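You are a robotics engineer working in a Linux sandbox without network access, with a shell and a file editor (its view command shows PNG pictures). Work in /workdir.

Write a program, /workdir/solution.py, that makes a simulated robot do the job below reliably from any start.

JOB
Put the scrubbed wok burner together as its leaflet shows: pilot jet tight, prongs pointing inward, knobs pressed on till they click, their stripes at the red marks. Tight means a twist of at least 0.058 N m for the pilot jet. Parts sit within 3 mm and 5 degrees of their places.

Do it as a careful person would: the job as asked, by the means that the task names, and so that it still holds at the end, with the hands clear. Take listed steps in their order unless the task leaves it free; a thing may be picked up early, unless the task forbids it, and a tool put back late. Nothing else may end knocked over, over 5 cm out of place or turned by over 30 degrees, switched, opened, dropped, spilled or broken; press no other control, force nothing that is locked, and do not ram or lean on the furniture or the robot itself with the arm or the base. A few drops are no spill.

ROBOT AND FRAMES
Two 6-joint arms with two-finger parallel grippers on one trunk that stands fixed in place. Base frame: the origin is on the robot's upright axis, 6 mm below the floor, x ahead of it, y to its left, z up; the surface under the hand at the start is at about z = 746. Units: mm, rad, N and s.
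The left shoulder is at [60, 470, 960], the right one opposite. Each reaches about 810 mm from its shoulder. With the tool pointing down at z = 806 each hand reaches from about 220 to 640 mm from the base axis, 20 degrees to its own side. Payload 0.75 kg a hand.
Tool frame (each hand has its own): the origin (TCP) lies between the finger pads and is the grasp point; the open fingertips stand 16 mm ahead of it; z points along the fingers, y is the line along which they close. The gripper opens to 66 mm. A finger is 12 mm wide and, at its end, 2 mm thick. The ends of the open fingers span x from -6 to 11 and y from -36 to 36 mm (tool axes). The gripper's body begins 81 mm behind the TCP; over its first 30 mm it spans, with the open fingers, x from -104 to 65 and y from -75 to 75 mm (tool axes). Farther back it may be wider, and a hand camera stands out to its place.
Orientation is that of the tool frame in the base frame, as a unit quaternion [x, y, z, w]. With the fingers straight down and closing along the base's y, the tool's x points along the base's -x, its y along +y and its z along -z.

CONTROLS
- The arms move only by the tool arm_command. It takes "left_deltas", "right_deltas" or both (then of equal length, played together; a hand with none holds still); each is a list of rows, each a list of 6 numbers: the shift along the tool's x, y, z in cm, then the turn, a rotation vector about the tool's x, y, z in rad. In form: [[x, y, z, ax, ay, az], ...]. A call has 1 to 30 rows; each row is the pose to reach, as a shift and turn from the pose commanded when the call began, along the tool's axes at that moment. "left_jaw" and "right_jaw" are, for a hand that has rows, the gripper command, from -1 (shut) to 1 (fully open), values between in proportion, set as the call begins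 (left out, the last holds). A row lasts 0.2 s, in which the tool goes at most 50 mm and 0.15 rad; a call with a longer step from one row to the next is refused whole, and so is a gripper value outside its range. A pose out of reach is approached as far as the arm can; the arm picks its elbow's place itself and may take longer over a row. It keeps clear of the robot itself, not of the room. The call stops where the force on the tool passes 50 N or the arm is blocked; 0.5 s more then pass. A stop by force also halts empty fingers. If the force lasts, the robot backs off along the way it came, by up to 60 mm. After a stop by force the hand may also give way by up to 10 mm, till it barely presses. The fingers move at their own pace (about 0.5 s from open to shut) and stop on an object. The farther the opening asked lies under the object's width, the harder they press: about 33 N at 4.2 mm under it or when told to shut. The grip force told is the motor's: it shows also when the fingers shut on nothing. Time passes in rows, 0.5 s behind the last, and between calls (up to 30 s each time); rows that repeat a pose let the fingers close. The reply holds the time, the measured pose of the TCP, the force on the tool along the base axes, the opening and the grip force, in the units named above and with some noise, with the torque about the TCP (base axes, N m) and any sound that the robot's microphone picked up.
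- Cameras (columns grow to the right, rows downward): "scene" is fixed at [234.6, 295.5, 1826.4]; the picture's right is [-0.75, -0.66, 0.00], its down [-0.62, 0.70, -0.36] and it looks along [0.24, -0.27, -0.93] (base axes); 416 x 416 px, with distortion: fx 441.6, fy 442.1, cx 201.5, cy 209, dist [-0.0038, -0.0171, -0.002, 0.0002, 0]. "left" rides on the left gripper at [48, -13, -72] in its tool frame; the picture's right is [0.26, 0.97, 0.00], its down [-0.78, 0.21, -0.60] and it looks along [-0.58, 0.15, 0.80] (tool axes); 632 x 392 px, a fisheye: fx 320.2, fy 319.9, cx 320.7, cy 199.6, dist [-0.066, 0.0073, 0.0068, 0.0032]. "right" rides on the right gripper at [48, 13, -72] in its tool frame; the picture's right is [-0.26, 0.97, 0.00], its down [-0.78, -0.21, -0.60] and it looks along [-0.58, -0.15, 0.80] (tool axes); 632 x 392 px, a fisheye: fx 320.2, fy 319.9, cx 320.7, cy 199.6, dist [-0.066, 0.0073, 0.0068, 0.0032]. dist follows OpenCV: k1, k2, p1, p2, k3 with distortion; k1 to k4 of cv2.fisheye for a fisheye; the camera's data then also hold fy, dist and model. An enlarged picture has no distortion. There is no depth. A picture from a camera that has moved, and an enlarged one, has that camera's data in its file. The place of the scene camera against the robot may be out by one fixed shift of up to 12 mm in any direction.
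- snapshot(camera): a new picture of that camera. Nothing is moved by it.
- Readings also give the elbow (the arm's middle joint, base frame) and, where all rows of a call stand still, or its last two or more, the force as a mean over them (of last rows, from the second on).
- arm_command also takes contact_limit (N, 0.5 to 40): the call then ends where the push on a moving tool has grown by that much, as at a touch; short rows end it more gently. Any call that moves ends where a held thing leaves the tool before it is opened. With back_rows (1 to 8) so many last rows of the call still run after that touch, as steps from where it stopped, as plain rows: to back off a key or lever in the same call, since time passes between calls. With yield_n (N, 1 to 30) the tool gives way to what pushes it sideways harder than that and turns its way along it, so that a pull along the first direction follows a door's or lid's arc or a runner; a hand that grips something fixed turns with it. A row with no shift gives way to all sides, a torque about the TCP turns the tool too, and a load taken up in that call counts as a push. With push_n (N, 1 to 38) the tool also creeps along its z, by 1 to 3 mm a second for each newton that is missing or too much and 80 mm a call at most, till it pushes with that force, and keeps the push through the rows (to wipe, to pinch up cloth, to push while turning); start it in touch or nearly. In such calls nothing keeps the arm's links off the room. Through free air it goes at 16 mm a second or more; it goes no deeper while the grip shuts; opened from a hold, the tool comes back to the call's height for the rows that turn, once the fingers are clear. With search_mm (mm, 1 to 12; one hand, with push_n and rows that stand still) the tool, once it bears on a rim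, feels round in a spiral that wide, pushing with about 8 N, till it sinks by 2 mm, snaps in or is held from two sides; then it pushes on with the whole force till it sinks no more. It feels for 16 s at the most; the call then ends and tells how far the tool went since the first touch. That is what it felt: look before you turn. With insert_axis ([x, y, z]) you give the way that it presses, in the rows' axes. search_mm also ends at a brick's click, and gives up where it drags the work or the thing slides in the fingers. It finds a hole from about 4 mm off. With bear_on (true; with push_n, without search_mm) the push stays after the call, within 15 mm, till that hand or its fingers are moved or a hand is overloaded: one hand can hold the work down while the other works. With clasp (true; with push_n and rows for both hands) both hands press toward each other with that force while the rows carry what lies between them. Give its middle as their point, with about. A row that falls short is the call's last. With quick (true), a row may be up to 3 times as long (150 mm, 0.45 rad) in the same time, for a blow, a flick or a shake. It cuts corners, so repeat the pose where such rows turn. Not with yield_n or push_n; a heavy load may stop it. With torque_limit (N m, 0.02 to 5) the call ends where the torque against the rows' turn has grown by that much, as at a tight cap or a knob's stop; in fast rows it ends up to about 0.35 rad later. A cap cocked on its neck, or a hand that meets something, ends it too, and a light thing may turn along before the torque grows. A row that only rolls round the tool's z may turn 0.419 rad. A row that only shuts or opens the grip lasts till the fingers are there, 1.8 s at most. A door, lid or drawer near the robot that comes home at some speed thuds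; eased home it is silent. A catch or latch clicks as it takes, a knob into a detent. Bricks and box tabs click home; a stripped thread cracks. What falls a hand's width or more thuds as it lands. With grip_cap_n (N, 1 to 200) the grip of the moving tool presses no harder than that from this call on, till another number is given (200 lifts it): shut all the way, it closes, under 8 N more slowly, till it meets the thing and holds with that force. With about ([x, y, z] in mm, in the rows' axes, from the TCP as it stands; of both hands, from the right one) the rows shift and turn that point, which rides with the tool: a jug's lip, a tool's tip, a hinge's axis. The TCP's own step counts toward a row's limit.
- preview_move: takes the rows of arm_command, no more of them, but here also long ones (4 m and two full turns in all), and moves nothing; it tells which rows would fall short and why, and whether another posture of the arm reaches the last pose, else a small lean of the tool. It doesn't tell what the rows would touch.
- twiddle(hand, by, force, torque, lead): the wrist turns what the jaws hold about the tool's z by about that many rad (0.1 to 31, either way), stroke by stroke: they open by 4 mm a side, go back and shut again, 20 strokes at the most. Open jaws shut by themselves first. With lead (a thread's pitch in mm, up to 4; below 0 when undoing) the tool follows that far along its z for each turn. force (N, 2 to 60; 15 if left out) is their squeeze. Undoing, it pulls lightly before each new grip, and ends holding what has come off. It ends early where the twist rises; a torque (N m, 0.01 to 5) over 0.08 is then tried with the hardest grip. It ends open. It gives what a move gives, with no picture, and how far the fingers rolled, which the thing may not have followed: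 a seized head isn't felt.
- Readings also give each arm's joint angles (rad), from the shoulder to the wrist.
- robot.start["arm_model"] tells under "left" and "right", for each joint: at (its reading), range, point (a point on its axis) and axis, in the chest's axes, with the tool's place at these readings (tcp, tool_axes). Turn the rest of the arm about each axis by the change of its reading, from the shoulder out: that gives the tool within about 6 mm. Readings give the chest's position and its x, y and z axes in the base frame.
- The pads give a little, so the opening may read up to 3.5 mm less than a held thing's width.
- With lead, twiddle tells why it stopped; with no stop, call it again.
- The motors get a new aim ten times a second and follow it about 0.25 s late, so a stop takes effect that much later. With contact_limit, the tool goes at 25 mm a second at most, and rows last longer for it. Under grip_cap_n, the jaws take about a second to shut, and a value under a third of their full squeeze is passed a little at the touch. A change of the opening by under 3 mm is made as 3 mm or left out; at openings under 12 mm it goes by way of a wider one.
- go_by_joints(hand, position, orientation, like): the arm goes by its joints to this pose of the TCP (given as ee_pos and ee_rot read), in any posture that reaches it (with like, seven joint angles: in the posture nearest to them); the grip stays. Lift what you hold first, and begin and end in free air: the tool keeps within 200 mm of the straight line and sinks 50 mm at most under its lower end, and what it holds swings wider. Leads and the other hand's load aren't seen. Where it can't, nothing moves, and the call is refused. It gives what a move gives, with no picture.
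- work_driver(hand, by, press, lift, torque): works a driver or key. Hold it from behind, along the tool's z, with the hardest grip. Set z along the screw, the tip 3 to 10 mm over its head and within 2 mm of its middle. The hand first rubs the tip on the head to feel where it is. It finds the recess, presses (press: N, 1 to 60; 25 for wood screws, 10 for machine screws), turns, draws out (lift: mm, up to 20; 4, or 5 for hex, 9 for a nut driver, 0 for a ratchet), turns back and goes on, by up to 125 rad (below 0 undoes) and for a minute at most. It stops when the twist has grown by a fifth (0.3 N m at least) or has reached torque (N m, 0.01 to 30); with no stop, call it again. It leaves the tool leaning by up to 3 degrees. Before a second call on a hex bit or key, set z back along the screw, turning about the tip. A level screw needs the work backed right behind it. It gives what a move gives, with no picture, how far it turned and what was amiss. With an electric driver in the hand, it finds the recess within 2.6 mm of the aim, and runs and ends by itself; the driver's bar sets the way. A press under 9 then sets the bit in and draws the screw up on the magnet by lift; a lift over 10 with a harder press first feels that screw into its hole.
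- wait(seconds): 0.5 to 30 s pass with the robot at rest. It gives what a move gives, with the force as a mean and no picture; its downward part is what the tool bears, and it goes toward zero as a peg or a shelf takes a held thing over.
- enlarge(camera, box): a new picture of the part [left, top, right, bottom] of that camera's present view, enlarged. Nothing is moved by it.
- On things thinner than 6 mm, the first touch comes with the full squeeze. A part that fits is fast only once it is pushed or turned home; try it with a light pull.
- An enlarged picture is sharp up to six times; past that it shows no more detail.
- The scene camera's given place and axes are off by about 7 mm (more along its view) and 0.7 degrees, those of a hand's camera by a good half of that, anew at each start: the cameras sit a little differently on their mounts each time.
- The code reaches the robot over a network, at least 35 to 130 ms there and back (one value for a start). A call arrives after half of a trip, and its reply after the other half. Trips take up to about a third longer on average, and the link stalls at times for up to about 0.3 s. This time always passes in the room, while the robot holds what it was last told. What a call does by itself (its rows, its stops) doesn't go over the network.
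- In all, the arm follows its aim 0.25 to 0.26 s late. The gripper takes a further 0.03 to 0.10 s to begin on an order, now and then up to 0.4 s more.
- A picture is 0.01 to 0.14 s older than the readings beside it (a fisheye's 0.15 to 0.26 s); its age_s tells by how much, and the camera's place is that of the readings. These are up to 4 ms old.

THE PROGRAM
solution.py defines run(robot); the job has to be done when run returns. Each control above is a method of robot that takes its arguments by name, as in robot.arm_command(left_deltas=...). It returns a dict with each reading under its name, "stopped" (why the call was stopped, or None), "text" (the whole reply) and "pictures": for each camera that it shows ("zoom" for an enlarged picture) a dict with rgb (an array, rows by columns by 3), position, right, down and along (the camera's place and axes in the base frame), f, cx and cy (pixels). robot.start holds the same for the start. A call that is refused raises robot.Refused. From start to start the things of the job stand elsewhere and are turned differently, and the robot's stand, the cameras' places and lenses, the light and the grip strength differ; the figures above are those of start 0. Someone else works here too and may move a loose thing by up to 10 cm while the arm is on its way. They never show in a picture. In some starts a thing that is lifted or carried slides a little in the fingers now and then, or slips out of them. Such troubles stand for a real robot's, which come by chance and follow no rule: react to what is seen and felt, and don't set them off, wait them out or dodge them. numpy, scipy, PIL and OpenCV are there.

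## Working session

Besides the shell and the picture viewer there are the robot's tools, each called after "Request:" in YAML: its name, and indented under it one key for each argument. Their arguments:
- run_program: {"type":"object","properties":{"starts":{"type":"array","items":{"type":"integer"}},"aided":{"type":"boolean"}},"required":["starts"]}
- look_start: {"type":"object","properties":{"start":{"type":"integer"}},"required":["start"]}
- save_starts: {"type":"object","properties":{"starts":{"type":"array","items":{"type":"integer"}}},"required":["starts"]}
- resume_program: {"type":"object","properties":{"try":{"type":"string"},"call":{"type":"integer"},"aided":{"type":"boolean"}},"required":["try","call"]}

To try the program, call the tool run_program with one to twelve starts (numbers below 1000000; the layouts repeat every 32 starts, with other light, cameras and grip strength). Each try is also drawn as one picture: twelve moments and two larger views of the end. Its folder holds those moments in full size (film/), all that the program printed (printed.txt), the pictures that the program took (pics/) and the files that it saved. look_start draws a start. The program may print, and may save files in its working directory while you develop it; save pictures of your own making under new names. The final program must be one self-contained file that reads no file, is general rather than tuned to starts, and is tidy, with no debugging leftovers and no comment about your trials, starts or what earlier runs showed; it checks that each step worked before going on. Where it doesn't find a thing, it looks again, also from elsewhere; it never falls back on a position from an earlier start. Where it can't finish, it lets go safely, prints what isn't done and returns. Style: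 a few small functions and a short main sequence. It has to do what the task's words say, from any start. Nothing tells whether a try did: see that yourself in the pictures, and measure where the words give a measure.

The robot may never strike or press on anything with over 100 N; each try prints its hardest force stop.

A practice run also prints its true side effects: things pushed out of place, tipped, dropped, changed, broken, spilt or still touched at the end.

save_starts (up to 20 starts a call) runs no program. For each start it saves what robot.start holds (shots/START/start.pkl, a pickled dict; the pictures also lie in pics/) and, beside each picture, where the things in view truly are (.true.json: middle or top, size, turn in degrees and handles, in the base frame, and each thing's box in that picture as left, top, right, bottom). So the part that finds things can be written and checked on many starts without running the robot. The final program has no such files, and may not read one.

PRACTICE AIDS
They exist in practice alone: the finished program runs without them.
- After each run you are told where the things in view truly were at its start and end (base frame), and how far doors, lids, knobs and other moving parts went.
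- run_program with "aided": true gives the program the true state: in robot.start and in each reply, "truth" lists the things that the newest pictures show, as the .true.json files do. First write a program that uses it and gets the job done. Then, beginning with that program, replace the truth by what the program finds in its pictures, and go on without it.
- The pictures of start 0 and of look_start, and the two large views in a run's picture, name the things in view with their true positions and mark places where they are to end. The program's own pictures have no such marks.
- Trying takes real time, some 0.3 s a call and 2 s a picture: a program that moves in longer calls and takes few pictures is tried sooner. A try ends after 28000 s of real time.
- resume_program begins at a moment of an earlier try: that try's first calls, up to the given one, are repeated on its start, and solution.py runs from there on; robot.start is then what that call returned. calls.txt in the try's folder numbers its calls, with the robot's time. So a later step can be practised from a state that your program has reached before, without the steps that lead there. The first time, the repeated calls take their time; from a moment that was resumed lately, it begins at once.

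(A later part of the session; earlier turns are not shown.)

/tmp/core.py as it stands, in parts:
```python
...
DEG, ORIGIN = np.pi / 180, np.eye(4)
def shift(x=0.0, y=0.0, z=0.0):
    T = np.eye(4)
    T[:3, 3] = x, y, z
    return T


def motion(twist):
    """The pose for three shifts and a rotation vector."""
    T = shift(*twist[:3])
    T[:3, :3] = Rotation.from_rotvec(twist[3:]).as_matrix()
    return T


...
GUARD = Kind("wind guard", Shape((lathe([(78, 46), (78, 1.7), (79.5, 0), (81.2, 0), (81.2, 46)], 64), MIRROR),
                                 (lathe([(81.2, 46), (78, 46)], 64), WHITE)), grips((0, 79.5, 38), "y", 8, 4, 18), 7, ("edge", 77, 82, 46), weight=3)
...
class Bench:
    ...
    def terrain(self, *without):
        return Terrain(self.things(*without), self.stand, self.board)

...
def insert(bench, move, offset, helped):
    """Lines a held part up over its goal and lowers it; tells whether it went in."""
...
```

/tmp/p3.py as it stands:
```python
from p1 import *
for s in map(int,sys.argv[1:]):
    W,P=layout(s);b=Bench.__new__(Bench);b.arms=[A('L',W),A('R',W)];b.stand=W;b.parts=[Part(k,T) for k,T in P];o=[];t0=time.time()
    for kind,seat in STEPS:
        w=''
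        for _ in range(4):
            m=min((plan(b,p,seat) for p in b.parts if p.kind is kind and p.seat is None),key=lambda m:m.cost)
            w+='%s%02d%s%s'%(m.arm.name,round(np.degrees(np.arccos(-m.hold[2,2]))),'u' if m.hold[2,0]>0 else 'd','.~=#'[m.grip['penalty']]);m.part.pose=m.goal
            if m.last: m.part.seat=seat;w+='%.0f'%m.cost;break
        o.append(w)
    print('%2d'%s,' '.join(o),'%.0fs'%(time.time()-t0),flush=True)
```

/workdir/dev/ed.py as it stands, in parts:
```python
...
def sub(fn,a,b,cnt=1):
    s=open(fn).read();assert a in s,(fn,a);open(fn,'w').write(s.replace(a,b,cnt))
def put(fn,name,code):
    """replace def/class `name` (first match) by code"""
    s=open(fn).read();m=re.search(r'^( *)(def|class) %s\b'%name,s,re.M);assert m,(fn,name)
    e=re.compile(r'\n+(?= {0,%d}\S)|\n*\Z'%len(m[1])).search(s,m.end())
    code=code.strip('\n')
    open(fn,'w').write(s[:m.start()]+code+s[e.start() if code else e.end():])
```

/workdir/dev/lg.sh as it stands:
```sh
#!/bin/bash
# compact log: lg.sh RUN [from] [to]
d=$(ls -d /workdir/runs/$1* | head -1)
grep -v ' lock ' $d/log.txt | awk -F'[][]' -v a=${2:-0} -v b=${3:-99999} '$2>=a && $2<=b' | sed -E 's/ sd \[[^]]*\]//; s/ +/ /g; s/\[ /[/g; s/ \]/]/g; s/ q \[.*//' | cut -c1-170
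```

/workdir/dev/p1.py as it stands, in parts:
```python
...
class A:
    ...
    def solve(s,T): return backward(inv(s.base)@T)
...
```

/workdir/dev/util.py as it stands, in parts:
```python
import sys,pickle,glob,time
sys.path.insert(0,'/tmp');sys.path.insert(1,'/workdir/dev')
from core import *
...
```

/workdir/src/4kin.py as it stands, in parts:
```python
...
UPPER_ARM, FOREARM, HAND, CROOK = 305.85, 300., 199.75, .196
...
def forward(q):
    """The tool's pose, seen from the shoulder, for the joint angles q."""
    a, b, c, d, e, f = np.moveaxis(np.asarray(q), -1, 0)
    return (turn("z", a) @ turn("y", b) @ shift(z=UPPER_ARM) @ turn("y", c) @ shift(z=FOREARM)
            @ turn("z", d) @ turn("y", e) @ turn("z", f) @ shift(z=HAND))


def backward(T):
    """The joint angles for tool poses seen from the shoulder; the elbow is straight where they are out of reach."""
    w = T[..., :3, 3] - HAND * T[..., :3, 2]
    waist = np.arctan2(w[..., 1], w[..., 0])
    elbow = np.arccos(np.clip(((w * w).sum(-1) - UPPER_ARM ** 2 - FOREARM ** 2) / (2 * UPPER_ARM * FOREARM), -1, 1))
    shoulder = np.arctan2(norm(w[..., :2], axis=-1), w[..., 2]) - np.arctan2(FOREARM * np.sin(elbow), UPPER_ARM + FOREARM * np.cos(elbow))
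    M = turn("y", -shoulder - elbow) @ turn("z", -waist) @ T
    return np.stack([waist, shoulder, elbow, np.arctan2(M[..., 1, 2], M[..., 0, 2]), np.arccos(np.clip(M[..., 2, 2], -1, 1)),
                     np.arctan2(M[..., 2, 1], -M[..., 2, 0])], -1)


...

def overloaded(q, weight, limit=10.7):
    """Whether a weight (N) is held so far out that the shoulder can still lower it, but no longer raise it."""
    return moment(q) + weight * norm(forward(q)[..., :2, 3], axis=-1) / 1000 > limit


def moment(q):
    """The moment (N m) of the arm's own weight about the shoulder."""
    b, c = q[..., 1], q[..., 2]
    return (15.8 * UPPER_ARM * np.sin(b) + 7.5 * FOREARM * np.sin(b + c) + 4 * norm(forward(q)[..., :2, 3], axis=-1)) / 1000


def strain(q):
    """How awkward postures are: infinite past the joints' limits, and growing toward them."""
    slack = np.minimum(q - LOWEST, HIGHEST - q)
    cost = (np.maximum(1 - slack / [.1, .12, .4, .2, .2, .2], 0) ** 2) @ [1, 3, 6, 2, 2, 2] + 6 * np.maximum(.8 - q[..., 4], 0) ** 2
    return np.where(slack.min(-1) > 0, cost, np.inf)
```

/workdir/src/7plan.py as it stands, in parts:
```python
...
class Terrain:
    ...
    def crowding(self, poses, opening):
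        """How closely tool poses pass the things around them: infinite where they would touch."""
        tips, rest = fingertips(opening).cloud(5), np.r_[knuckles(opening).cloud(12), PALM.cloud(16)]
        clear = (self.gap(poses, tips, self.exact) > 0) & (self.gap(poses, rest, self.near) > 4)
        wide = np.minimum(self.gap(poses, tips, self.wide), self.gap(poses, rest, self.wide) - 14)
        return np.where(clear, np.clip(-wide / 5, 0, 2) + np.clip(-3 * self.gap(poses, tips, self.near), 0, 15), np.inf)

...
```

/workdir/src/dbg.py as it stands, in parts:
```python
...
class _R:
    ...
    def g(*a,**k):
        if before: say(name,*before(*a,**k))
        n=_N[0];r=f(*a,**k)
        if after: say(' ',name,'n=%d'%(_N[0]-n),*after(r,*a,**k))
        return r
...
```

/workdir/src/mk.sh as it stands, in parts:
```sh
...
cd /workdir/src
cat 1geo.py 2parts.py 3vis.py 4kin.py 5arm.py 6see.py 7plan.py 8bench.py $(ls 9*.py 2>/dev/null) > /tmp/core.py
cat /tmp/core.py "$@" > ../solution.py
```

Request:
run_program:
  starts: [1,2,27,9]
  aided: true

```text
start 1: the program ran to its end; ended at 1163 s after 832 calls; force stops 0; side effects: none; picture: runs/036_start1/film.png
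truly, at the start (base frame, mm): inner burner middle [506.0, -155.0, 777.0], turned -92.0 degrees; flame crown middle [651.0, -164.0, 769.0], turned 26.0 degrees; burner ring middle [656.0, -299.0, 774.0], turned 84.0 degrees; flame ring middle [512.0, -280.0, 765.0], turned -92.0 degrees; wind guard middle [586.0, 264.0, 780.0], turned 170.0 degrees; wok prong middle [448.0, 347.0, 798.0], turned -92.0 degrees; wok prong middle [446.0, 295.0, 798.0], turned -92.0 degrees; wok prong middle [445.0, 243.0, 798.0], turned -92.0 degrees; wok prong middle [443.0, 191.0, 798.0], turned -92.0 degrees; pilot jet middle [396.0, -173.0, 765.0], turned 48.0 degrees; gas knob middle [405.0, -238.0, 772.0], turned -106.0 degrees; gas knob middle [342.0, -279.0, 760.0], turned 120.0 degrees; wok burner body middle [548.0, 9.0, 789.0], turned -92.0 degrees; burner board middle [555.0, 9.0, 758.0], turned -92.0 degrees
truly, at the end (base frame, mm): inner burner middle [562.0, 12.0, 822.0], turned -134.0 degrees; flame crown middle [562.0, 13.0, 846.0], turned 28.0 degrees; burner ring middle [563.0, 10.0, 819.0], turned 156.0 degrees; flame ring middle [562.0, 11.0, 836.0], turned -180.0 degrees; wind guard middle [563.0, 10.0, 825.0], turned -137.0 degrees; wok prong middle [500.0, -44.0, 843.0], turned -46.0 degrees; wok prong middle [506.0, 73.0, 843.0], turned -139.0 degrees; wok prong middle [619.0, -50.0, 843.0], turned 42.0 degrees; wok prong middle [625.0, 67.0, 843.0], turned 132.0 degrees; pilot jet middle [498.0, 14.0, 825.0], turned 148.0 degrees; gas knob middle [429.0, -32.0, 821.0], turned -93.0 degrees; gas knob middle [434.0, 68.0, 821.0], turned -92.0 degrees; staff t-shirt middle [520.0, 542.0, 789.0], its own corners (two of the hem, then the upper outer ends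) [[425.0, 536.0, 750.0], [531.0, 561.0, 747.0], [436.0, 416.0, 757.0], [452.0, 604.0, 746.0]], the middle of its top edge [630.0, 507.0, 750.0], 12% lying open
real 1493 s

start 2: the program ran to its end; ended at 1255 s after 914 calls; force stops 0; side effects: none; picture: runs/036_start2/film.png
truly, at the start (base frame, mm): inner burner middle [483.0, -188.0, 778.0], turned 49.0 degrees; flame crown middle [682.0, -189.0, 769.0], turned 8.0 degrees; burner ring middle [657.0, -375.0, 774.0], turned 164.0 degrees; flame ring middle [514.0, -317.0, 766.0], turned 84.0 degrees; wind guard middle [648.0, 225.0, 781.0], turned -94.0 degrees; wok prong middle [464.0, 322.0, 799.0], turned -94.0 degrees; wok prong middle [461.0, 270.0, 799.0], turned -94.0 degrees; wok prong middle [458.0, 218.0, 799.0], turned -94.0 degrees; wok prong middle [455.0, 166.0, 799.0], turned -94.0 degrees; pilot jet middle [419.0, -140.0, 765.0], turned 95.0 degrees; gas knob middle [321.0, -194.0, 761.0], turned 111.0 degrees; gas knob middle [361.0, -382.0, 768.0], turned -39.0 degrees; wok burner body middle [553.0, -19.0, 789.0], turned -94.0 degrees; burner board middle [560.0, -20.0, 759.0], turned -94.0 degrees
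truly, at the end (base frame, mm): inner burner middle [571.0, -19.0, 823.0], turned -78.0 degrees; flame crown middle [571.0, -18.0, 846.0], turned -13.0 degrees; burner ring middle [570.0, -21.0, 819.0], turned -102.0 degrees; flame ring middle [570.0, -21.0, 837.0], turned -16.0 degrees; wind guard middle [572.0, -21.0, 826.0], turned -162.0 degrees; wok prong middle [508.0, -76.0, 844.0], turned -49.0 degrees; wok prong middle [516.0, 42.0, 844.0], turned -139.0 degrees; wok prong middle [634.0, 34.0, 844.0], turned 131.0 degrees; wok prong middle [626.0, -83.0, 844.0], turned 41.0 degrees; pilot jet middle [507.0, -16.0, 826.0], turned -165.0 degrees; gas knob middle [443.0, 38.0, 822.0], turned -93.0 degrees; gas knob middle [437.0, -62.0, 822.0], turned -94.0 degrees; staff t-shirt middle [543.0, 515.0, 789.0], its own corners (two of the hem, then the upper outer ends) [[449.0, 512.0, 750.0], [555.0, 533.0, 747.0], [455.0, 391.0, 758.0], [478.0, 579.0, 747.0]], the middle of its top edge [652.0, 475.0, 751.0], 12% lying open; folded staff t-shirt middle [393.0, 783.0, 775.0], turned -92.0 degrees; folded staff t-shirt middle [387.0, 777.0, 756.0], turned -95.0 degrees
real 1575 s

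start 27: the program ran to its end; ended at 1321 s after 1069 calls; force stops 0; side effects: none; picture: runs/036_start27/film.png
truly, at the start (base frame, mm): inner burner middle [583.0, -271.0, 764.0], turned -93.0 degrees; flame crown middle [724.0, -293.0, 756.0], turned 63.0 degrees; burner ring middle [772.0, -422.0, 761.0], turned 86.0 degrees; flame ring middle [597.0, -364.0, 752.0], turned -4.0 degrees; wind guard middle [682.0, 146.0, 767.0], turned 74.0 degrees; wok prong middle [538.0, 233.0, 785.0], turned -93.0 degrees; wok prong middle [535.0, 181.0, 785.0], turned -93.0 degrees; wok prong middle [532.0, 129.0, 785.0], turned -93.0 degrees; wok prong middle [530.0, 77.0, 785.0], turned -93.0 degrees; pilot jet middle [443.0, -301.0, 740.0], turned -68.0 degrees; gas knob middle [489.0, -377.0, 759.0], turned 69.0 degrees; gas knob middle [416.0, -392.0, 747.0], turned -101.0 degrees; wok burner body middle [630.0, -108.0, 776.0], turned -93.0 degrees; burner board middle [637.0, -108.0, 745.0], turned -93.0 degrees
truly, at the end (base frame, mm): inner burner middle [606.0, -99.0, 809.0], turned 179.0 degrees; flame crown middle [606.0, -99.0, 833.0], turned 63.0 degrees; burner ring middle [606.0, -99.0, 806.0], turned 117.0 degrees; flame ring middle [606.0, -99.0, 823.0], turned -38.0 degrees; wind guard middle [596.0, 187.0, 767.0], turned 76.0 degrees; wok prong middle [513.0, 240.0, 784.0], turned -90.0 degrees; wok prong middle [512.0, 186.0, 784.0], turned -90.0 degrees; wok prong middle [506.0, 131.0, 785.0], turned -92.0 degrees; wok prong middle [506.0, 80.0, 785.0], turned -91.0 degrees; pilot jet middle [543.0, -97.0, 812.0], turned -173.0 degrees; gas knob middle [484.0, -375.0, 759.0], turned 72.0 degrees; gas knob middle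 [416.0, -392.0, 747.0], turned -101.0 degrees; wok burner body middle [589.0, -98.0, 776.0], turned -92.0 degrees; burner board middle [621.0, -101.0, 745.0], turned -91.0 degrees; folded staff t-shirt middle [456.0, 687.0, 742.0], turned -94.0 degrees; wok burner leaflet middle [910.0, -123.0, 865.0], turned -93.0 degrees
CUT
real 1699 s

start 9: the program ran to its end; ended at 1228 s after 827 calls; force stops 0; side effects: none; picture: runs/036_start9/film.png
truly, at the start (base frame, mm): inner burner middle [540.0, -154.0, 781.0], turned 16.0 degrees; flame crown middle [610.0, -137.0, 772.0], turned -164.0 degrees; burner ring middle [674.0, -284.0, 777.0], turned -97.0 degrees; flame ring middle [540.0, -268.0, 769.0], turned -97.0 degrees; wind guard middle [661.0, 243.0, 784.0], turned 169.0 degrees; wok prong middle [534.0, 362.0, 802.0], turned -97.0 degrees; wok prong middle [528.0, 311.0, 802.0], turned -97.0 degrees; wok prong middle [521.0, 259.0, 802.0], turned -97.0 degrees; wok prong middle [515.0, 208.0, 802.0], turned -97.0 degrees; pilot jet middle [393.0, -157.0, 756.0], turned -139.0 degrees; gas knob middle [397.0, -228.0, 771.0], turned 43.0 degrees; gas knob middle [379.0, -302.0, 764.0], turned -69.0 degrees; wok burner body middle [602.0, 17.0, 792.0], turned -97.0 degrees; burner board middle [610.0, 16.0, 762.0], turned -97.0 degrees
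truly, at the end (base frame, mm): inner burner middle [574.0, -4.0, 826.0], turned -32.0 degrees; flame crown middle [626.0, 1.0, 817.0], turned -157.0 degrees; burner ring middle [569.0, -4.0, 834.0], turned -78.0 degrees; flame ring middle [295.0, 29.0, 757.0], turned 3.0 degrees; wind guard middle [660.0, 243.0, 784.0], turned 169.0 degrees; wok prong middle [533.0, 363.0, 802.0], turned -97.0 degrees; wok prong middle [527.0, 311.0, 802.0], turned -97.0 degrees; wok prong middle [521.0, 259.0, 802.0], turned -97.0 degrees; wok prong middle [514.0, 208.0, 802.0], turned -97.0 degrees; pilot jet middle [512.0, 13.0, 829.0], turned 20.0 degrees; gas knob middle [396.0, -227.0, 771.0], turned 41.0 degrees; gas knob middle [379.0, -302.0, 764.0], turned -69.0 degrees; wok burner body middle [557.0, 2.0, 792.0], turned -105.0 degrees; burner board middle [609.0, 16.0, 762.0], turned -97.0 degrees
CUT
real 1506 s
```

```bash
cd /workdir && python3 dev/br.py 036
```

```text
1: |J@56 R85d> R50u+ T16 |I@236 R40u+ |C@284 R35u+ |R@328 R20u+ |F@372 R35u+ |G@410 L25u+ |P@458 L45u=+ |P@512 L10d>+ R45u=+ |P@606 L35d=+ |P@657 L10d+ |K@705 R10u> L10u+* |K@789 R5u+* end@830
2: |J@54 R90u#> R50u-+ T17 |I@250 R30u+ |C@297 R30u+ |R@335 R20u+ |F@383 R30u !longer_there@389? R30u+ |G@442 L30u+ |P@484 L45u=+ |P@532 L15d>+ R45u=+ |P@632 L40d=+ |P@686 L15d+ |K@731 R10u> L10u+* |K@803 R45u> R5u--+* end@910
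9: |J@54 drag R55u+ T15 |I@217 R10u> L40u+ |C@308 R20u> drag L40u+ |R@399 R25u---- !of_reach@475 !!stopped_in_row_5_right_hand_th !was_stopped@483???????????????????????????????????? R25u !met_something@568 L25u !longer_there@580?????? L25u???????????? L25u R35u# |F@689 R35u------- !go_in@778 !!_right_hand_out_of_reach_appro !was_stopped@796? L35u !!stopped_in_row_4_left_hand_the !was_stopped@827 end@827
27: |J@55 drag drag R95d> R50u-+ T16 |I@281 R30u----+ |C@412 R35u+ |R@448 R40u# drag R20u+ |F@523 R25u+ |G@557 L25u> !!stopped_in_row_5_left_hand_the !was_stopped@582 !!stopped_in_row_7_left_hand_the !was_stopped@584????????????????????????????????????????????????? !be_found@685???????????????????????????????????????????????? !be_found@781???????????????????????????????????????????????? !be_found@877???????????????????????????????????????????????? !be_found@973???????????????????????????????????????????????? !be_found@1069 end@1069
```

```bash
cd /workdir && dev/lg.sh 036_start9 370 490; echo; dev/lg.sh 036_start27 55 100;  dev/lg.sh 036_start27 555 600
```

```text
[375] lower n=5 False F 1.4/1.2 [-0.3 -0.2 -1.7] [0.1 0.4 0.2]
[377] jaws n=1 0 40.7 32.2
[377] carry flame crown left slant 40 up w 42 op 40.7 cost 1.8 last [0. 0. 32.8] time 627.8 real 710
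[379] track flame crown 0.75 moved [-1.3 0.5 -0.6 -0.1 -0.5 -0.4] at [-251.4 12.3 -47.3] t1.0 truth[0. 0.5 1.8] t1
[384] track flame crown 0.83 moved [0.5 0.2 0.3 -0.5 -0.2 0.1] at [-0.1 -0.4 73.3] t0.6 truth[-0.3 -0.2 -1.8] t1
[386] track flame crown 0.84 moved [-0.5 0.1 -0. 0.1 -0.1 0.2] at [-0.9 -0.7 53.3] t0.2 truth[0.5 -0.8 -1.8] t2
[389] lower n=2 False F -1.0/-0.4 [-0. 0.9 -2.4] [0.6 0.5 0.4]
[392] feel n=3 True F 1.9 [0.9 0.6 34.6]
[393] lower n=1 True F 3.2/-0.4 [1.2 0.1 4.] [0. 0.2 0.4]
[395] track flame crown 0.87 moved [-0.4 0. 0. 0.3 -0.3 0.] at [1.4 -0. 33.7] t0.6 truth[0.3 -0.3 -1.2] t1
[395] insert n=10 True [1.4 0.9 0.6 0.]
[397] jaws n=1 50.9 51.0 0.0
[399] track flame crown 0.91 moved [1.3 0.2 0.7 0.1 0.1 0.2] at [1.2 0.2 33.5] t0.1 truth[0.3 -0.5 -2.] t0
[399] seated n=0 True [1.4 0. 0. 0.]
[399] KEPT
[399] STEP burner ring
[402] track burner ring 0.88 moved [-0.9 1.2 0. 0.2 -0.2 -0.6] at [108.6 -293.4 -44.7] t0.5 truth[-1.9 -0.8 -0.8] t0
[402] seated n=0 False [312.9 -44.7 0.5 0.]
[402] pick burner ring right slant 25 up w 22 op 65.9 cost 2.9 last [0. -0. 0.] time 662.9 real 757
[405] track burner ring 0.86 moved [0.1 0. -0. 0.2 0.4 -0.6] at [108.6 -293.3 -44.7] t0.4 truth[-1.9 -0.9 -0.8] t0
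[413] lower n=6 False F 0.6/0.7 [-0.5 0.5 -2.3] [0.2 0.2 0.3]
[415] jaws n=1 0 22.4 33.0
[415] carry burner ring right slant 25 up w 22 op 22.4 cost 2.9 last [0. -0. 0.] time 679.0 real 770
[422] track burner ring 0.71 moved [0.2 -2.3 -1.1 -3.3 -2.7 -3.3] at [60.3 -380.7 -14.3] t5.2 truth[-1. -0.9 -0.1] t5
[427] track burner ring 0.28 moved [0.7 0.1 -0.5 3.3 1.1 0.6] at [-17.2 -17.2 34.6] t6.1 truth[-1.2 -1.9 11.] t22
[428] track burner ring 0.75 moved [-1.2 -0.9 11.6 19.2 -3.9 0.7] at [-17.7 -13.8 47.7] t22.1 truth[0.6 -0.9 -1.] t22
[430] track burner ring 0.33 moved [2.1 -1.7 -2.5 6.8 -6.6 5.7] at [-33.1 -44.9 47.4] t22.2 truth[0.4 1. -6.7] t31
[431] track burner ring 0.79 moved [2.2 -0.1 -8.5 -2.1 -20.2 2.] at [-29.2 -45.9 42.7] t31.6 truth[0.3 -0.6 -0.7] t31
[437] lower n=4 True F -3.0/-7.8 [1.7 -0.6 18.4] [18.3 -17.1 -4.1]
[439] track burner ring 0.68 moved [-0.1 -0.2 -1.3 -1.3 1.2 1.] at [3.1 0.4 46.7] t37.3 truth[0.8 0. 0.2] t37
[439] insert n=10 False [3.1 46.7 24. 0.]
[440] track burner ring 0.68 moved [0.4 0.1 0.5 0.2 -0. 0.2] at [3.4 0.6 47.2] t37.4 truth[0.5 -1.1 -0.3] t37
[447] lower n=5 True F -3.3/-7.2 [1.6 -0.4 23.1] [17.3 -16.6 -3.4]
[449] track burner ring 0.67 moved [0.1 0.1 -0.3 -3. 3.9 0.8] at [1.3 -1.7 42.5] t32.3 truth[-0.1 -0.8 -0.5] t32
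[449] insert n=10 False [2.1 42.5 19. 0.]
[450] track burner ring 0.67 moved [-0.3 0. 0.1 -0.1 0.2 -0.3] at [0.9 -1.7 42.6] t32.1 truth[0.2 -0.8 -0.6] t32
[453] track burner ring 0.68 moved [-0. 0.1 -0.1 0.4 0.2 -0.5] at [0.9 -1.6 42.5] t32.1 truth[0.2 -0.9 -0.4] t32
[460] lower n=5 True F 0.5/-4.9 [0.4 -1.3 14.8] [14.6 -13.3 -2.4]
[462] track burner ring 0.65 moved [0.1 0.2 0.1 -0. -0. 0.2] at [0.4 -0.8 29.4] t32.6 truth[0.7 -0.7 -0.3] t33
[463] track burner ring 0.61 moved [0. -0. 0.1 0.2 0.1 -0.2] at [0.5 -0.8 29.5] t32.6 truth[0.6 -0.6 -0.4] t33
[463] insert n=14 False [0.9 29.5 19.3 0.]
[464] track burner ring 0.66 moved [-0. 0.1 -0.1 -0.2 -0.1 0.2] at [0.4 -0.8 29.4] t32.6 truth[0.7 -0.7 -0.3] t33
[465] track burner ring 0.61 moved [0. -0. 0. 0.1 0. 0.] at [0.5 -0.8 29.5] t32.6 truth[0.6 -0.7 -0.4] t33
[471] lower n=4 True F 5.2/-1.2 [4.7 -0.7 22.6] [14.7 -12.8 -3.8]
[473] SLID 0.11 [-4.2 -6.8 0. -0. 0. 0.9]
[473] SLID 0.13 [-10.2 -14.2 -0. 0. 0. -2.9]
[473] track burner ring 0.39 moved [-2.6 -1.7 -2.5 -15.6 9.9 3.8] at [-8.2 -11.1 23.6] t14.4 truth[15.7 22.4 -0.6] t9
[474] SLID 0.13 [-5.4 -8.4 -0. -0. 0. 1.5]
[474] SLID 0.23 [-11.8 -18.8 0. -0. -0. -1.8]
[474] track burner ring 0.38 moved [-2.4 -1.7 -2.2 -10.7 12.4 -11.6] at [-7.8 -11.2 23.9] t15.1 truth[15.6 22.4 -0.9] t9
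[475] SLID 0.07 [2.3 2.8 -0. 0. -0. -1.3]
[475] SLID 0.08 [1.7 6.7 -0. -0. 0. -0.]
[475] track burner ring 0.51 moved [-1.5 -1.5 -0.2 2.1 7.3 -2.5] at [-11.4 -12.3 23.4] t9.5 truth[17.1 23.9 -0.7] t9
[475] insert n=12 False [16.7 23.4 4.5 0.]
[475] MISHAP out of reach
[475] KEPT
[477] jaws n=1 75.9 65.9 0.1
[482] !! stopped in row 5 (right hand): the arm was blocked; the commanded pose is now the measured one ['stopped in row 5 (right hand): the arm was blocked; the commande
[483] MISHAP the right arm was stopped
[483] KEPT
[485] jaws n=1 27.6 28.3 0.1

[55] KEPT
[55] STEP pilot jet
[63] lower n=4 False F 0.8/1.1 [0.8 0.1 0.6] [-0.1 -0.4 0.2]
[65] jaws n=1 0 21.4 33.0
[67] drag n=2 [-14.9 11.8] [-14.2 12.4] [20.7, -19.8, -9.2]
[69] jaws n=1 31.4 31.3 0.0
[73] SLID 0.71 [1.3 -0.4 -0. -0. -0. 0.8]
[81] lower n=4 False F 0.3/1.4 [-0.2 0.1 0.] [0. -0.1 -0.2]
[83] jaws n=1 0 21.4 32.6
[85] drag n=2 [-16.2 -9.9] [-16.4 -9.8] [20.1, 13.2, -8.1]
[87] jaws n=1 31.4 31.3 0.1
[93] SLID 0.78 [4.5 -0.2 0. -0. -0. -1.7]
[96] track pilot jet 0.68 moved [-3.9 -0.9 -0.2 3.3 -5. 1.8] at [-180.7 -191.8 -48.8] t91.8 truth[1.5 -0.3 -0.6] t90
[96] seated n=0 False [224.5 -53.3 91.8 0.]
[96] pick pilot jet right slant 95 down w 14 op 66.0 cost 15.9 stand [-260. 0. -49.5] time 139.8 real 159
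[99] track pilot jet 0.60 moved [-0.4 0.5 -0.8 -2.1 2.7 -0.9] at [-180.9 -191.1 -49.6] t91.5 truth[2. -0.9 0.2] t90
[555] jaws n=1 21.2 21.2 0.0
[557] track flame ring 0.84 moved [-0.8 -0.5 0.3 0.8 0.5 -0.1] at [-0.8 -0.4 26.3] t1.0 truth[0.4 -0.3 -0.3] t0
[557] seated n=0 True [0.8 0. 0. 0.]
[557] KEPT
[557] STEP wind guard
[560] track wind guard 0.77 moved [-0.3 -0.6 -0.8 0. -0.2 -6.2] at [41.4 254.9 -44.8] t0.5 truth[0.6 -0.2 -0.2] t0
[560] seated n=0 False [258.3 -44.8 0.5 0.]
[560] pick wind guard left slant 25 up w 4 op 66.0 cost 5.6 stand [-274.4 0. -57.] time 793.0 real 1017
[563] track wind guard 0.78 moved [-0.6 0.3 -0.5 0.1 0.4 -0.] at [40.7 255.2 -45.3] t0.1 truth[1.2 -0.5 0.3] t0
[571] lower n=6 False F 0.4/0.4 [0.8 0.8 -3.3] [0.2 -0.3 0.2]
[573] jaws n=1 0 2.3 33.0
[573] carry wind guard left slant 25 up w 4 op 2.3 cost 5.6 stand [-274.4 0. -57.] time 810.8 real 1032
[580] track wind guard 0.84 moved [-0.7 2. -4.4 -1.2 2.5 1.3] at [-47.7 290.3 -26.4] t2.4 truth[26.7 -6. 0.4] t3
[581] !! stopped in row 5 (left hand): the arm was blocked (hand on something outside); the commanded pose is now the measured one ['stopped in row 5 (left hand): the arm
[582] MISHAP the left arm was stopped
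[582] KEPT
[583] !! stopped in row 7 (left hand): the arm was blocked (hand on something outside); the commanded pose is now the measured one ['stopped in row 7 (left hand): the arm
[584] MISHAP the left arm was stopped
[584] KEPT
[586] jaws n=1 12.5 12.9 1.2
[589] jaws n=1 30.9 30.8 0.1
[599] search wind guard 0.50 [-72.9 286.9 27.5] t7 truth[50.3 -3.6 -72.3] t0
[600] search wind guard 0.09 [69.4 -247.5 -3.5] t32 truth[-86.6 544.3 -38.] t0
```

View /workdir/runs/036_start9/film.png

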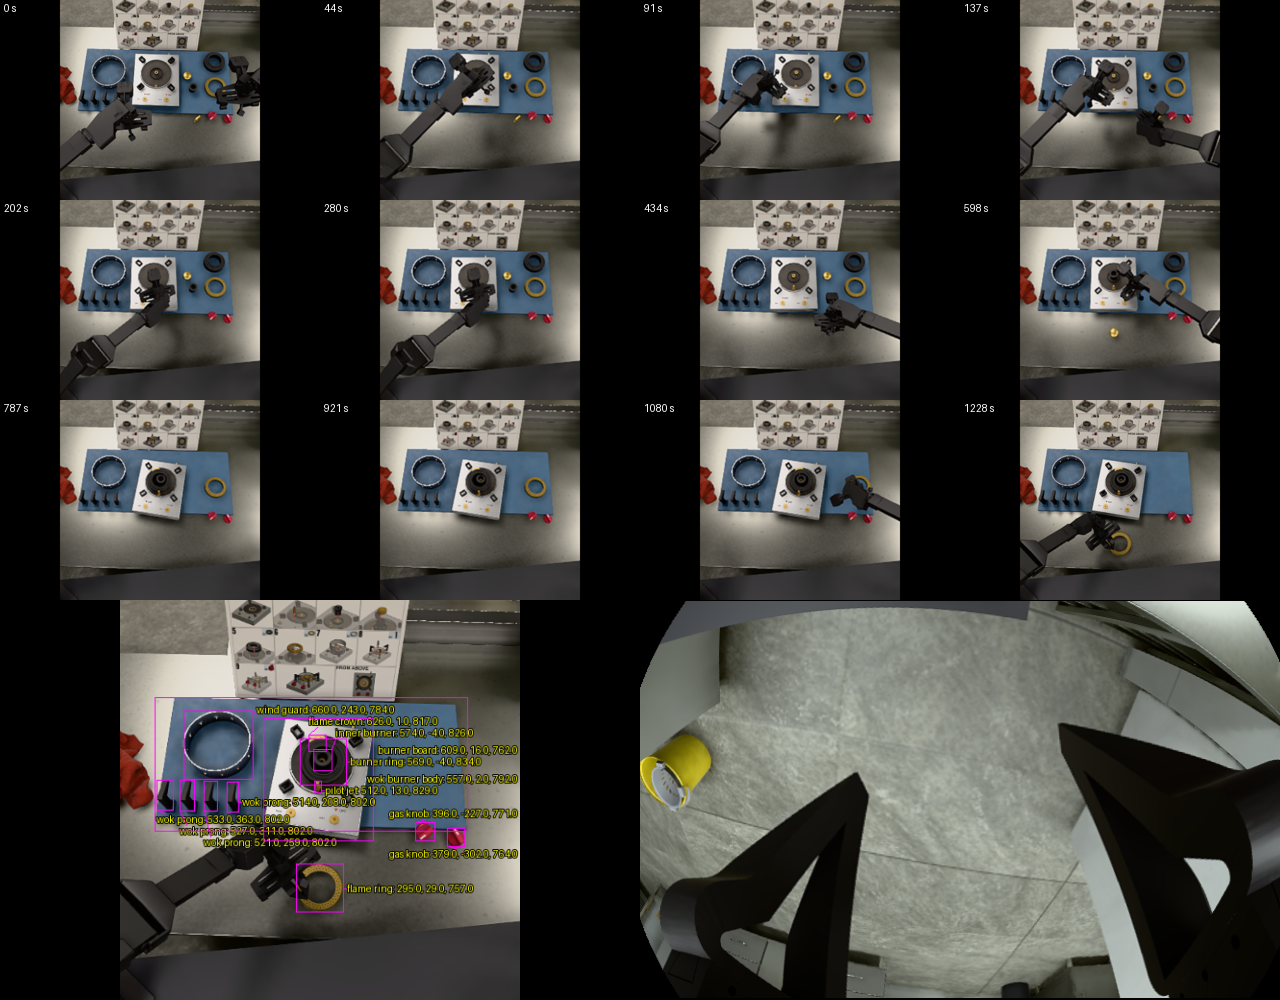

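```bash
cd /workdir && cat dev/sn.py; python3 dev/sn.py 036_start9 414 432; echo; python3 dev/sn.py 036_start27 572 584
```

```text
from util import *
run,a,b=sys.argv[1],int(sys.argv[2]),int(sys.argv[3])
d=sorted(glob.glob('/workdir/runs/%s*'%run))[0]
np.set_printoptions(precision=1)
for s in pickle.load(open(d+'/sends.pkl','rb')):
    if a<=s['n']<=b: print(s['n'],s['arm'][0],s['pose'][:3,3],np.array2string(s['q'][1:3],precision=3),'lag',((s['q']-s['aim'])*1000).round().astype(int),'F',s['F'],s['op'],s['g'],'/'.join(x for x in s['by'] if x not in('g','main','run','install','follow')))
414 r [  78.2 -323.7  -18.7] [1.195 0.727] lag [ -2   2  21  -1 -12   5] F [0.4, -0.2, 1.0] 36.0 0.0 pick/grasp/alight/ease
415 r [  77.4 -323.7  -19.3] [1.196 0.726] lag [-3  3 19  5 -8  3] F [-3.1, -1.4, 1.0] 22.4 33.0 pick/grasp/jaws
416 r [  77.6 -322.3  -11.5] [1.178 0.735] lag [ 4 69 17  3  3 -6] F [11.4, 5.3, -9.3] 21.6 33.2 carry/lift/heave
417 r [  63.8 -339.8  -14.1] [1.109 0.881] lag [ 5 57 17  8  2  0] F [8.5, 3.3, -8.4] 21.4 33.0 carry/lift/heave
418 r [  54.6 -357.1  -13. ] [1.047 1.001] lag [ 3 54  9  9  7 -5] F [7.7, 2.7, -7.4] 21.4 32.9 carry/lift/heave
419 r [  44.9 -373.9  -10.9] [0.988 1.109] lag [ 2 54  5  9  8 -7] F [6.3, 1.7, -8.0] 21.4 33.2 carry/lift/heave
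420 r [  33.7 -392.1   -7.9] [0.928 1.217] lag [-1 49 13  7  2 -8] F [6.1, 2.0, -8.2] 21.4 33.2 carry/lift/heave
421 r [  27.6 -408.2   11. ] [0.845 1.306] lag [ -4  50  10   8   3 -14] F [6.5, 1.3, -7.1] 21.4 33.8 carry/lift/heave
423 l [-383.   438.3  203.3] [-0.352  2.042] lag [-8 10 -6  7  0  3] F [2.3, -0.7, 0.4] 65.9 0.1 carry/travel/park/travel
424 l [-383.6  438.2  202.7] [-0.353  2.044] lag [-9  4 -4  7  8  1] F [1.0, 0.3, 2.1] 65.9 0.0 carry/travel/park/travel
425 r [ -3.9 -52.2 107. ] [1.289 0.135] lag [  6  48 -42  -3  38 -10] F [-4.2, -4.7, -5.2] 21.1 32.7 perform/carry/travel
426 r [ -1.  -55.9  62.9] [1.381 0.084] lag [   2   41 -107    3   53    2] F [-2.3, -1.3, 10.0] 22.4 33.0 perform/carry/travel
429 r [-20.3 -82.4  74.4] [1.303 0.195] lag [-6 70  3  9 -4  5] F [10.2, 9.5, -4.5] 19.9 33.1 perform/carry/reach
432 r [ -53.2 -109.1   50. ] [1.299 0.228] lag [ 3  9 36 -5 -9  0] F [-6.3, -4.4, -4.6] 19.9 32.9 <genexpr>/insert/reach

572 l [-33.9 229.8  -5.8] [1.273 0.586] lag [-1 11  8 -1  1  4] F [-0.4, 0.7, 1.1] 17.9 0.0 pick/grasp/alight/ease
573 l [-34.2 229.9  -6. ] [1.275 0.582] lag [-1 13  4  2  6 -2] F [-4.4, 3.3, 2.3] 2.3 33.0 pick/grasp/jaws
574 l [-35.5 230.1  -6. ] [1.271 0.59 ] lag [-3 83 14 -1 -3 -5] F [9.9, -5.8, -6.6] 2.3 32.9 carry/lift/heave
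575 l [-52.6 238.9  -5.1] [1.173 0.783] lag [ -4  53   9   9   5 -17] F [6.8, -4.0, -7.2] 2.3 33.3 carry/lift/heave
576 l [-68.6 248.1  -5.9] [1.101 0.932] lag [ -3  92   0   7   5 -17] F [15.4, -7.9, -7.8] 2.3 32.8 carry/lift/heave
577 l [-81.9 253.8   5.2] [1.018 1.064] lag [ -6  45  -5   2  -1 -17] F [13.5, -6.9, -5.2] 2.5 32.9 carry/lift/heave
578 l [-98.3 261.7  15.1] [0.94  1.182] lag [ -8  78  -7  -1 -10   7] F [24.5, -14.5, -14.1] 2.8 33.5 carry/lift/heave
579 l [-122.   264.9   16.2] [0.878 1.295] lag [-22  63  -4 -10 -14   9] F [20.0, -15.9, -14.6] 2.8 32.4 carry/lift/heave
582 l [-122.4  264.6   18. ] [0.874 1.298] lag [ 0 28 10  2  5 -2] F [3.5, -2.6, -4.7] 2.8 33.1 perform/carry/travel
584 l [-121.8  264.5   18.7] [0.874 1.296] lag [ 0 27 13  2  1 -1] F [1.7, -1.3, -5.0] 2.5 33.1 recover
```

```bash
cd /workdir && cat > /tmp/e.py <<'EOF'
import sys;sys.path.insert(0,'/workdir/dev')
from ed import *
sub('4kin.py','the elbow is straight where','the elbow is all but straight where')
sub('4kin.py','(2 * UPPER_ARM * FOREARM), -1, 1))','(2 * UPPER_ARM * FOREARM), -1, .98))')
put('4kin.py','overloaded','''
def moment(q, weight=0):
    """The moment (N m) about the shoulder of the arm and of a weight (N) in its hand."""
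    b, c = q[..., 1], q[..., 2]
    return (15.8 * UPPER_ARM * np.sin(b) + 7.5 * FOREARM * np.sin(b + c) + (4 + weight) * norm(forward(q)[..., :2, 3], axis=-1)) / 1000


def overloaded(q, weight, limit=10.7):
    """Whether a weight is held so far out that the shoulder can still lower it, but no longer raise it."""
    return moment(q, weight) > limit
''')
sub('4kin.py','''def moment(q):
    """The moment (N m) of the arm's own weight about the shoulder."""
    b, c = q[..., 1], q[..., 2]
    return (15.8 * UPPER_ARM * np.sin(b) + 7.5 * FOREARM * np.sin(b + c) + 4 * norm(forward(q)[..., :2, 3], axis=-1)) / 1000


''','')
put('7plan.py','options','''
def options(arms, kind, pose, terrain, seating=False, choice=None):
    """For each arm and grip, the cost of holding a part in a pose, and the tool's pose in the part's frame.

    A ring that is let go over its seat may lean, as far as to touch down with its edge."""
    choice, leans = choice or kind.grips, np.unique(np.linspace(-1, 1, 5) * seating * kind.drop / kind.shape.radius)
    leaning = np.array([[motion(np.r_[0, 0, 0, lean * g["pose"][:3, 1]]) @ g["pose"] for g in choice] for lean in leans])
    holds, costs, best = np.concatenate(kind.alike[:, None, None] @ leaning), [], []
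    tools = pose @ holds
    slant = np.arccos(np.clip(-tools[..., 2, 2], -1, 1))
    for arm in arms:
        cost = np.maximum(strain(q := arm.solve(tools)), strain(arm.solve(shift(z=35) @ tools)))
        cost += 3 * slant ** 2 - tools[..., 2, 0] + 4 * np.resize(abs(leans), (len(holds), 1)) + [g["penalty"] / 2 for g in choice]
        if kind is GUARD and not seating:
            cost += 8 * np.maximum(moment(q, kind.weight) - 10.2, 0)
        cost[slant > 72 * DEG] = np.inf
        for k, grip in enumerate(choice):
            cost[np.argsort(cost[:, k])[14 * len(leans):], k] = np.inf
            left = np.isfinite(cost[:, k])
            if left.any():
                cost[left, k] += terrain.crowding(tools[left, k], min(grip["width"] + 4, 66) if seating else grip["opening"])
        costs.append(cost.min(0))
        best.append(holds[cost.argmin(0), np.arange(len(choice))])
    return np.concatenate(costs), np.concatenate(best)
''')
EOF
python3 /tmp/e.py; cat dev/p1.py dev/p3.py dev/p4.py
```

```text
import sys;sys.path.insert(0,"/tmp")
from core import *
import json,time,sys
np.set_printoptions(suppress=True,linewidth=200,precision=1)
class A:
    def __init__(s,n,W): s.name=n;s.base=W@shift(60,470 if n=='L' else -470,960)
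    def solve(s,T): return backward(inv(s.base)@T)
def layout(s):
    seen={}
    for c in ['scene','left','right']:
        for th in json.load(open(f'/workdir/shots/{s}/pics/000_{c}.true.json'))['things']: seen[(th['name'],tuple(th['centre']))]=th
    b=[t for t in seen.values() if 'body' in t['name']][0]
    W=inv(shift(*b['centre'][:2],b['foot_top_z'][0]+45)@turn('z',(b['yaw']+90)*DEG)@shift(17.5));P=[]
    for k in (JET,INNER,CROWN,RING,FLAME,GUARD,KNOB):
        for t in seen.values():
            if t['name']==k.name:
                T=shift(*t['centre'])@turn('z',(t['yaw']+90)*DEG)@turn('y',np.pi/2*(k is JET))@shift(*-k.shape.middle);P.append([k,W@T])
    return W,P+[[PRONG,T] for T in HOLDERS]
SEATS=[(JET,STUD@shift(z=10)),(INNER,shift(z=1)),(CROWN,shift(z=34)),(RING,shift(z=1)),(FLAME,shift(z=31)),(GUARD,ORIGIN)]+[(PRONG,T) for T in SOCKETS]+[(KNOB,T@shift(z=3)) for T in SHAFTS]
if __name__=='__main__':
  for s in range(32):
    W,P=layout(s);arms=[A('L',W),A('R',W)];done=[];o=[];t0=time.time()
    for kind,seat in SEATS:
        best=(np.inf,);bp=(np.inf,);bk=(np.inf,)
        for p in P:
            if p[0] is not kind or any(p is d for d in done): continue
            ter=Terrain([(k.shape,T) for k,T in P if T is not p[1]])
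            for a in arms:
                c1,_=options(a,kind,p[1]@kind.alike,ter);c2,_=options(a,kind,seat@kind.alike,ter)
                f=lambda c:(c.min(),a.name,c.argmin(),p)
                best=min(best,f(c1+c2),key=lambda x:x[0]);bp=min(bp,f(c2),key=lambda x:x[0]);bk=min(bk,f(c1),key=lambda x:x[0])
            last=p
        def d(b):
            if len(b)==1: return 'XXXX'
            g=kind.grips[b[2]];return '%s%02d%s%s%.0f'%(b[1],round(np.degrees(np.arccos(-g['pose'][2,2]))),'u' if g['pose'][2,0]>0 else 'd','.~=#'[g['penalty']],b[0])
        o.append('%-7s'%d(best) if len(best)>1 else '['+d(bk)+'>'+d(bp)+']')
        p=best[3] if len(best)>1 else last;p[1]=seat;done.append(p)
    print('%2d'%s,' '.join(o),flush=True)
  print(time.time()-t0)
from p1 import *
class Sc: mount=ORIGIN
for s in map(int,sys.argv[1:]):
    W,P=layout(s);b=Bench.__new__(Bench);b.arms=[A('L',W),A('R',W)];b.stand=W;b.board=ORIGIN;b.parts=[Part(k,T) for k,T in P];o=[];t0=time.time();b.scene=Sc()
    for a in b.arms: a.shoulder=inv(W)@a.base;a.held=None
    for kind,seat in STEPS:
        w=''
        for _ in range(4):
            v=pulls(b)
            if v.any(): w+='<%d,%d>'%tuple(norm(v,axis=1).round());b.restand(shift(*-v.sum(0)))
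            L=[p for p in b.parts if p.kind is kind and p.seat is None]
            m=cheapest(plan(b,p,seat) for p in L)
            if not m: m=make_way(b,L[0]);w+='WAY'
            if not m: w+='XXX';break
            w+='%s%02d%s%s'%(m.arm.name,round(np.degrees(np.arccos(-m.hold[2,2]))),'u' if m.hold[2,0]>0 else 'd','.~=#'[min(3,m.grip['penalty'])])
            if m.grip['penalty']>10: m.part.pose=shift(*60*unit((m.arm.base-m.part.pose)[:2,3]))@m.part.pose;continue
            m.part.pose=m.rest
            if m.last: m.part.seat=seat;w+='%.0f'%m.cost;break
        o.append(w)
    print('%2d'%s,' '.join(o[:10]),[round(norm((T-x.base)[:2,3])) for x,T in zip(b.arms,SOCKETS)],flush=True)
from p1 import *
def setup(s,upto):
    W,P=layout(s);b=Bench.__new__(Bench);b.arms=[A('L',W),A('R',W)];b.stand=W;b.board=ORIGIN;b.parts=[Part(k,T) for k,T in P]
    for kind,seat in STEPS[:upto]:
        p=[p for p in b.parts if p.kind is kind and p.seat is None][0];p.pose=p.seat=seat
    return b
def show(tag,kind,c,n=6):
    G=len(kind.grips)
    print('  ',tag,' '.join('%s%02d%s%s%.1f'%('LR'[k//G],round(np.degrees(np.arccos(-kind.grips[k%G]['pose'][2,2]))),'u' if kind.grips[k%G]['pose'][2,0]>0 else 'd','.~=#'[min(3,kind.grips[k%G]['penalty'])],c[k]) for k in np.argsort(c)[:n] if np.isfinite(c[k])))
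if __name__=='__main__':
  for a in sys.argv[1:]:
    s,k=map(int,a.split(':'));b=setup(s,k);kind,seat=STEPS[k];p=[p for p in b.parts if p.kind is kind and p.seat is None][0];t=b.terrain(p)
    print(s,kind.name,p.pose[:3,3],'axis',p.pose[:3,2],'dist seat',[round(norm((seat-x.base)[:2,3])) for x in b.arms],'pick',[round(norm((p.pose-x.base)[:2,3])) for x in b.arms])
    show('take',kind,options(b.arms,kind,p.pose,t)[0]);se=options(b.arms,kind,shift(z=kind.drop)@seat,t,True)[0];show('seat',kind,se)
    if kind is PRONG:
        for put,_ in stands(kind,t):
            c=options(b.arms,kind,put,t)[0]
            if np.isfinite(c+se).any(): show('retake %s'%put[:2,3],kind,np.where(np.isfinite(se),c,np.inf))
```

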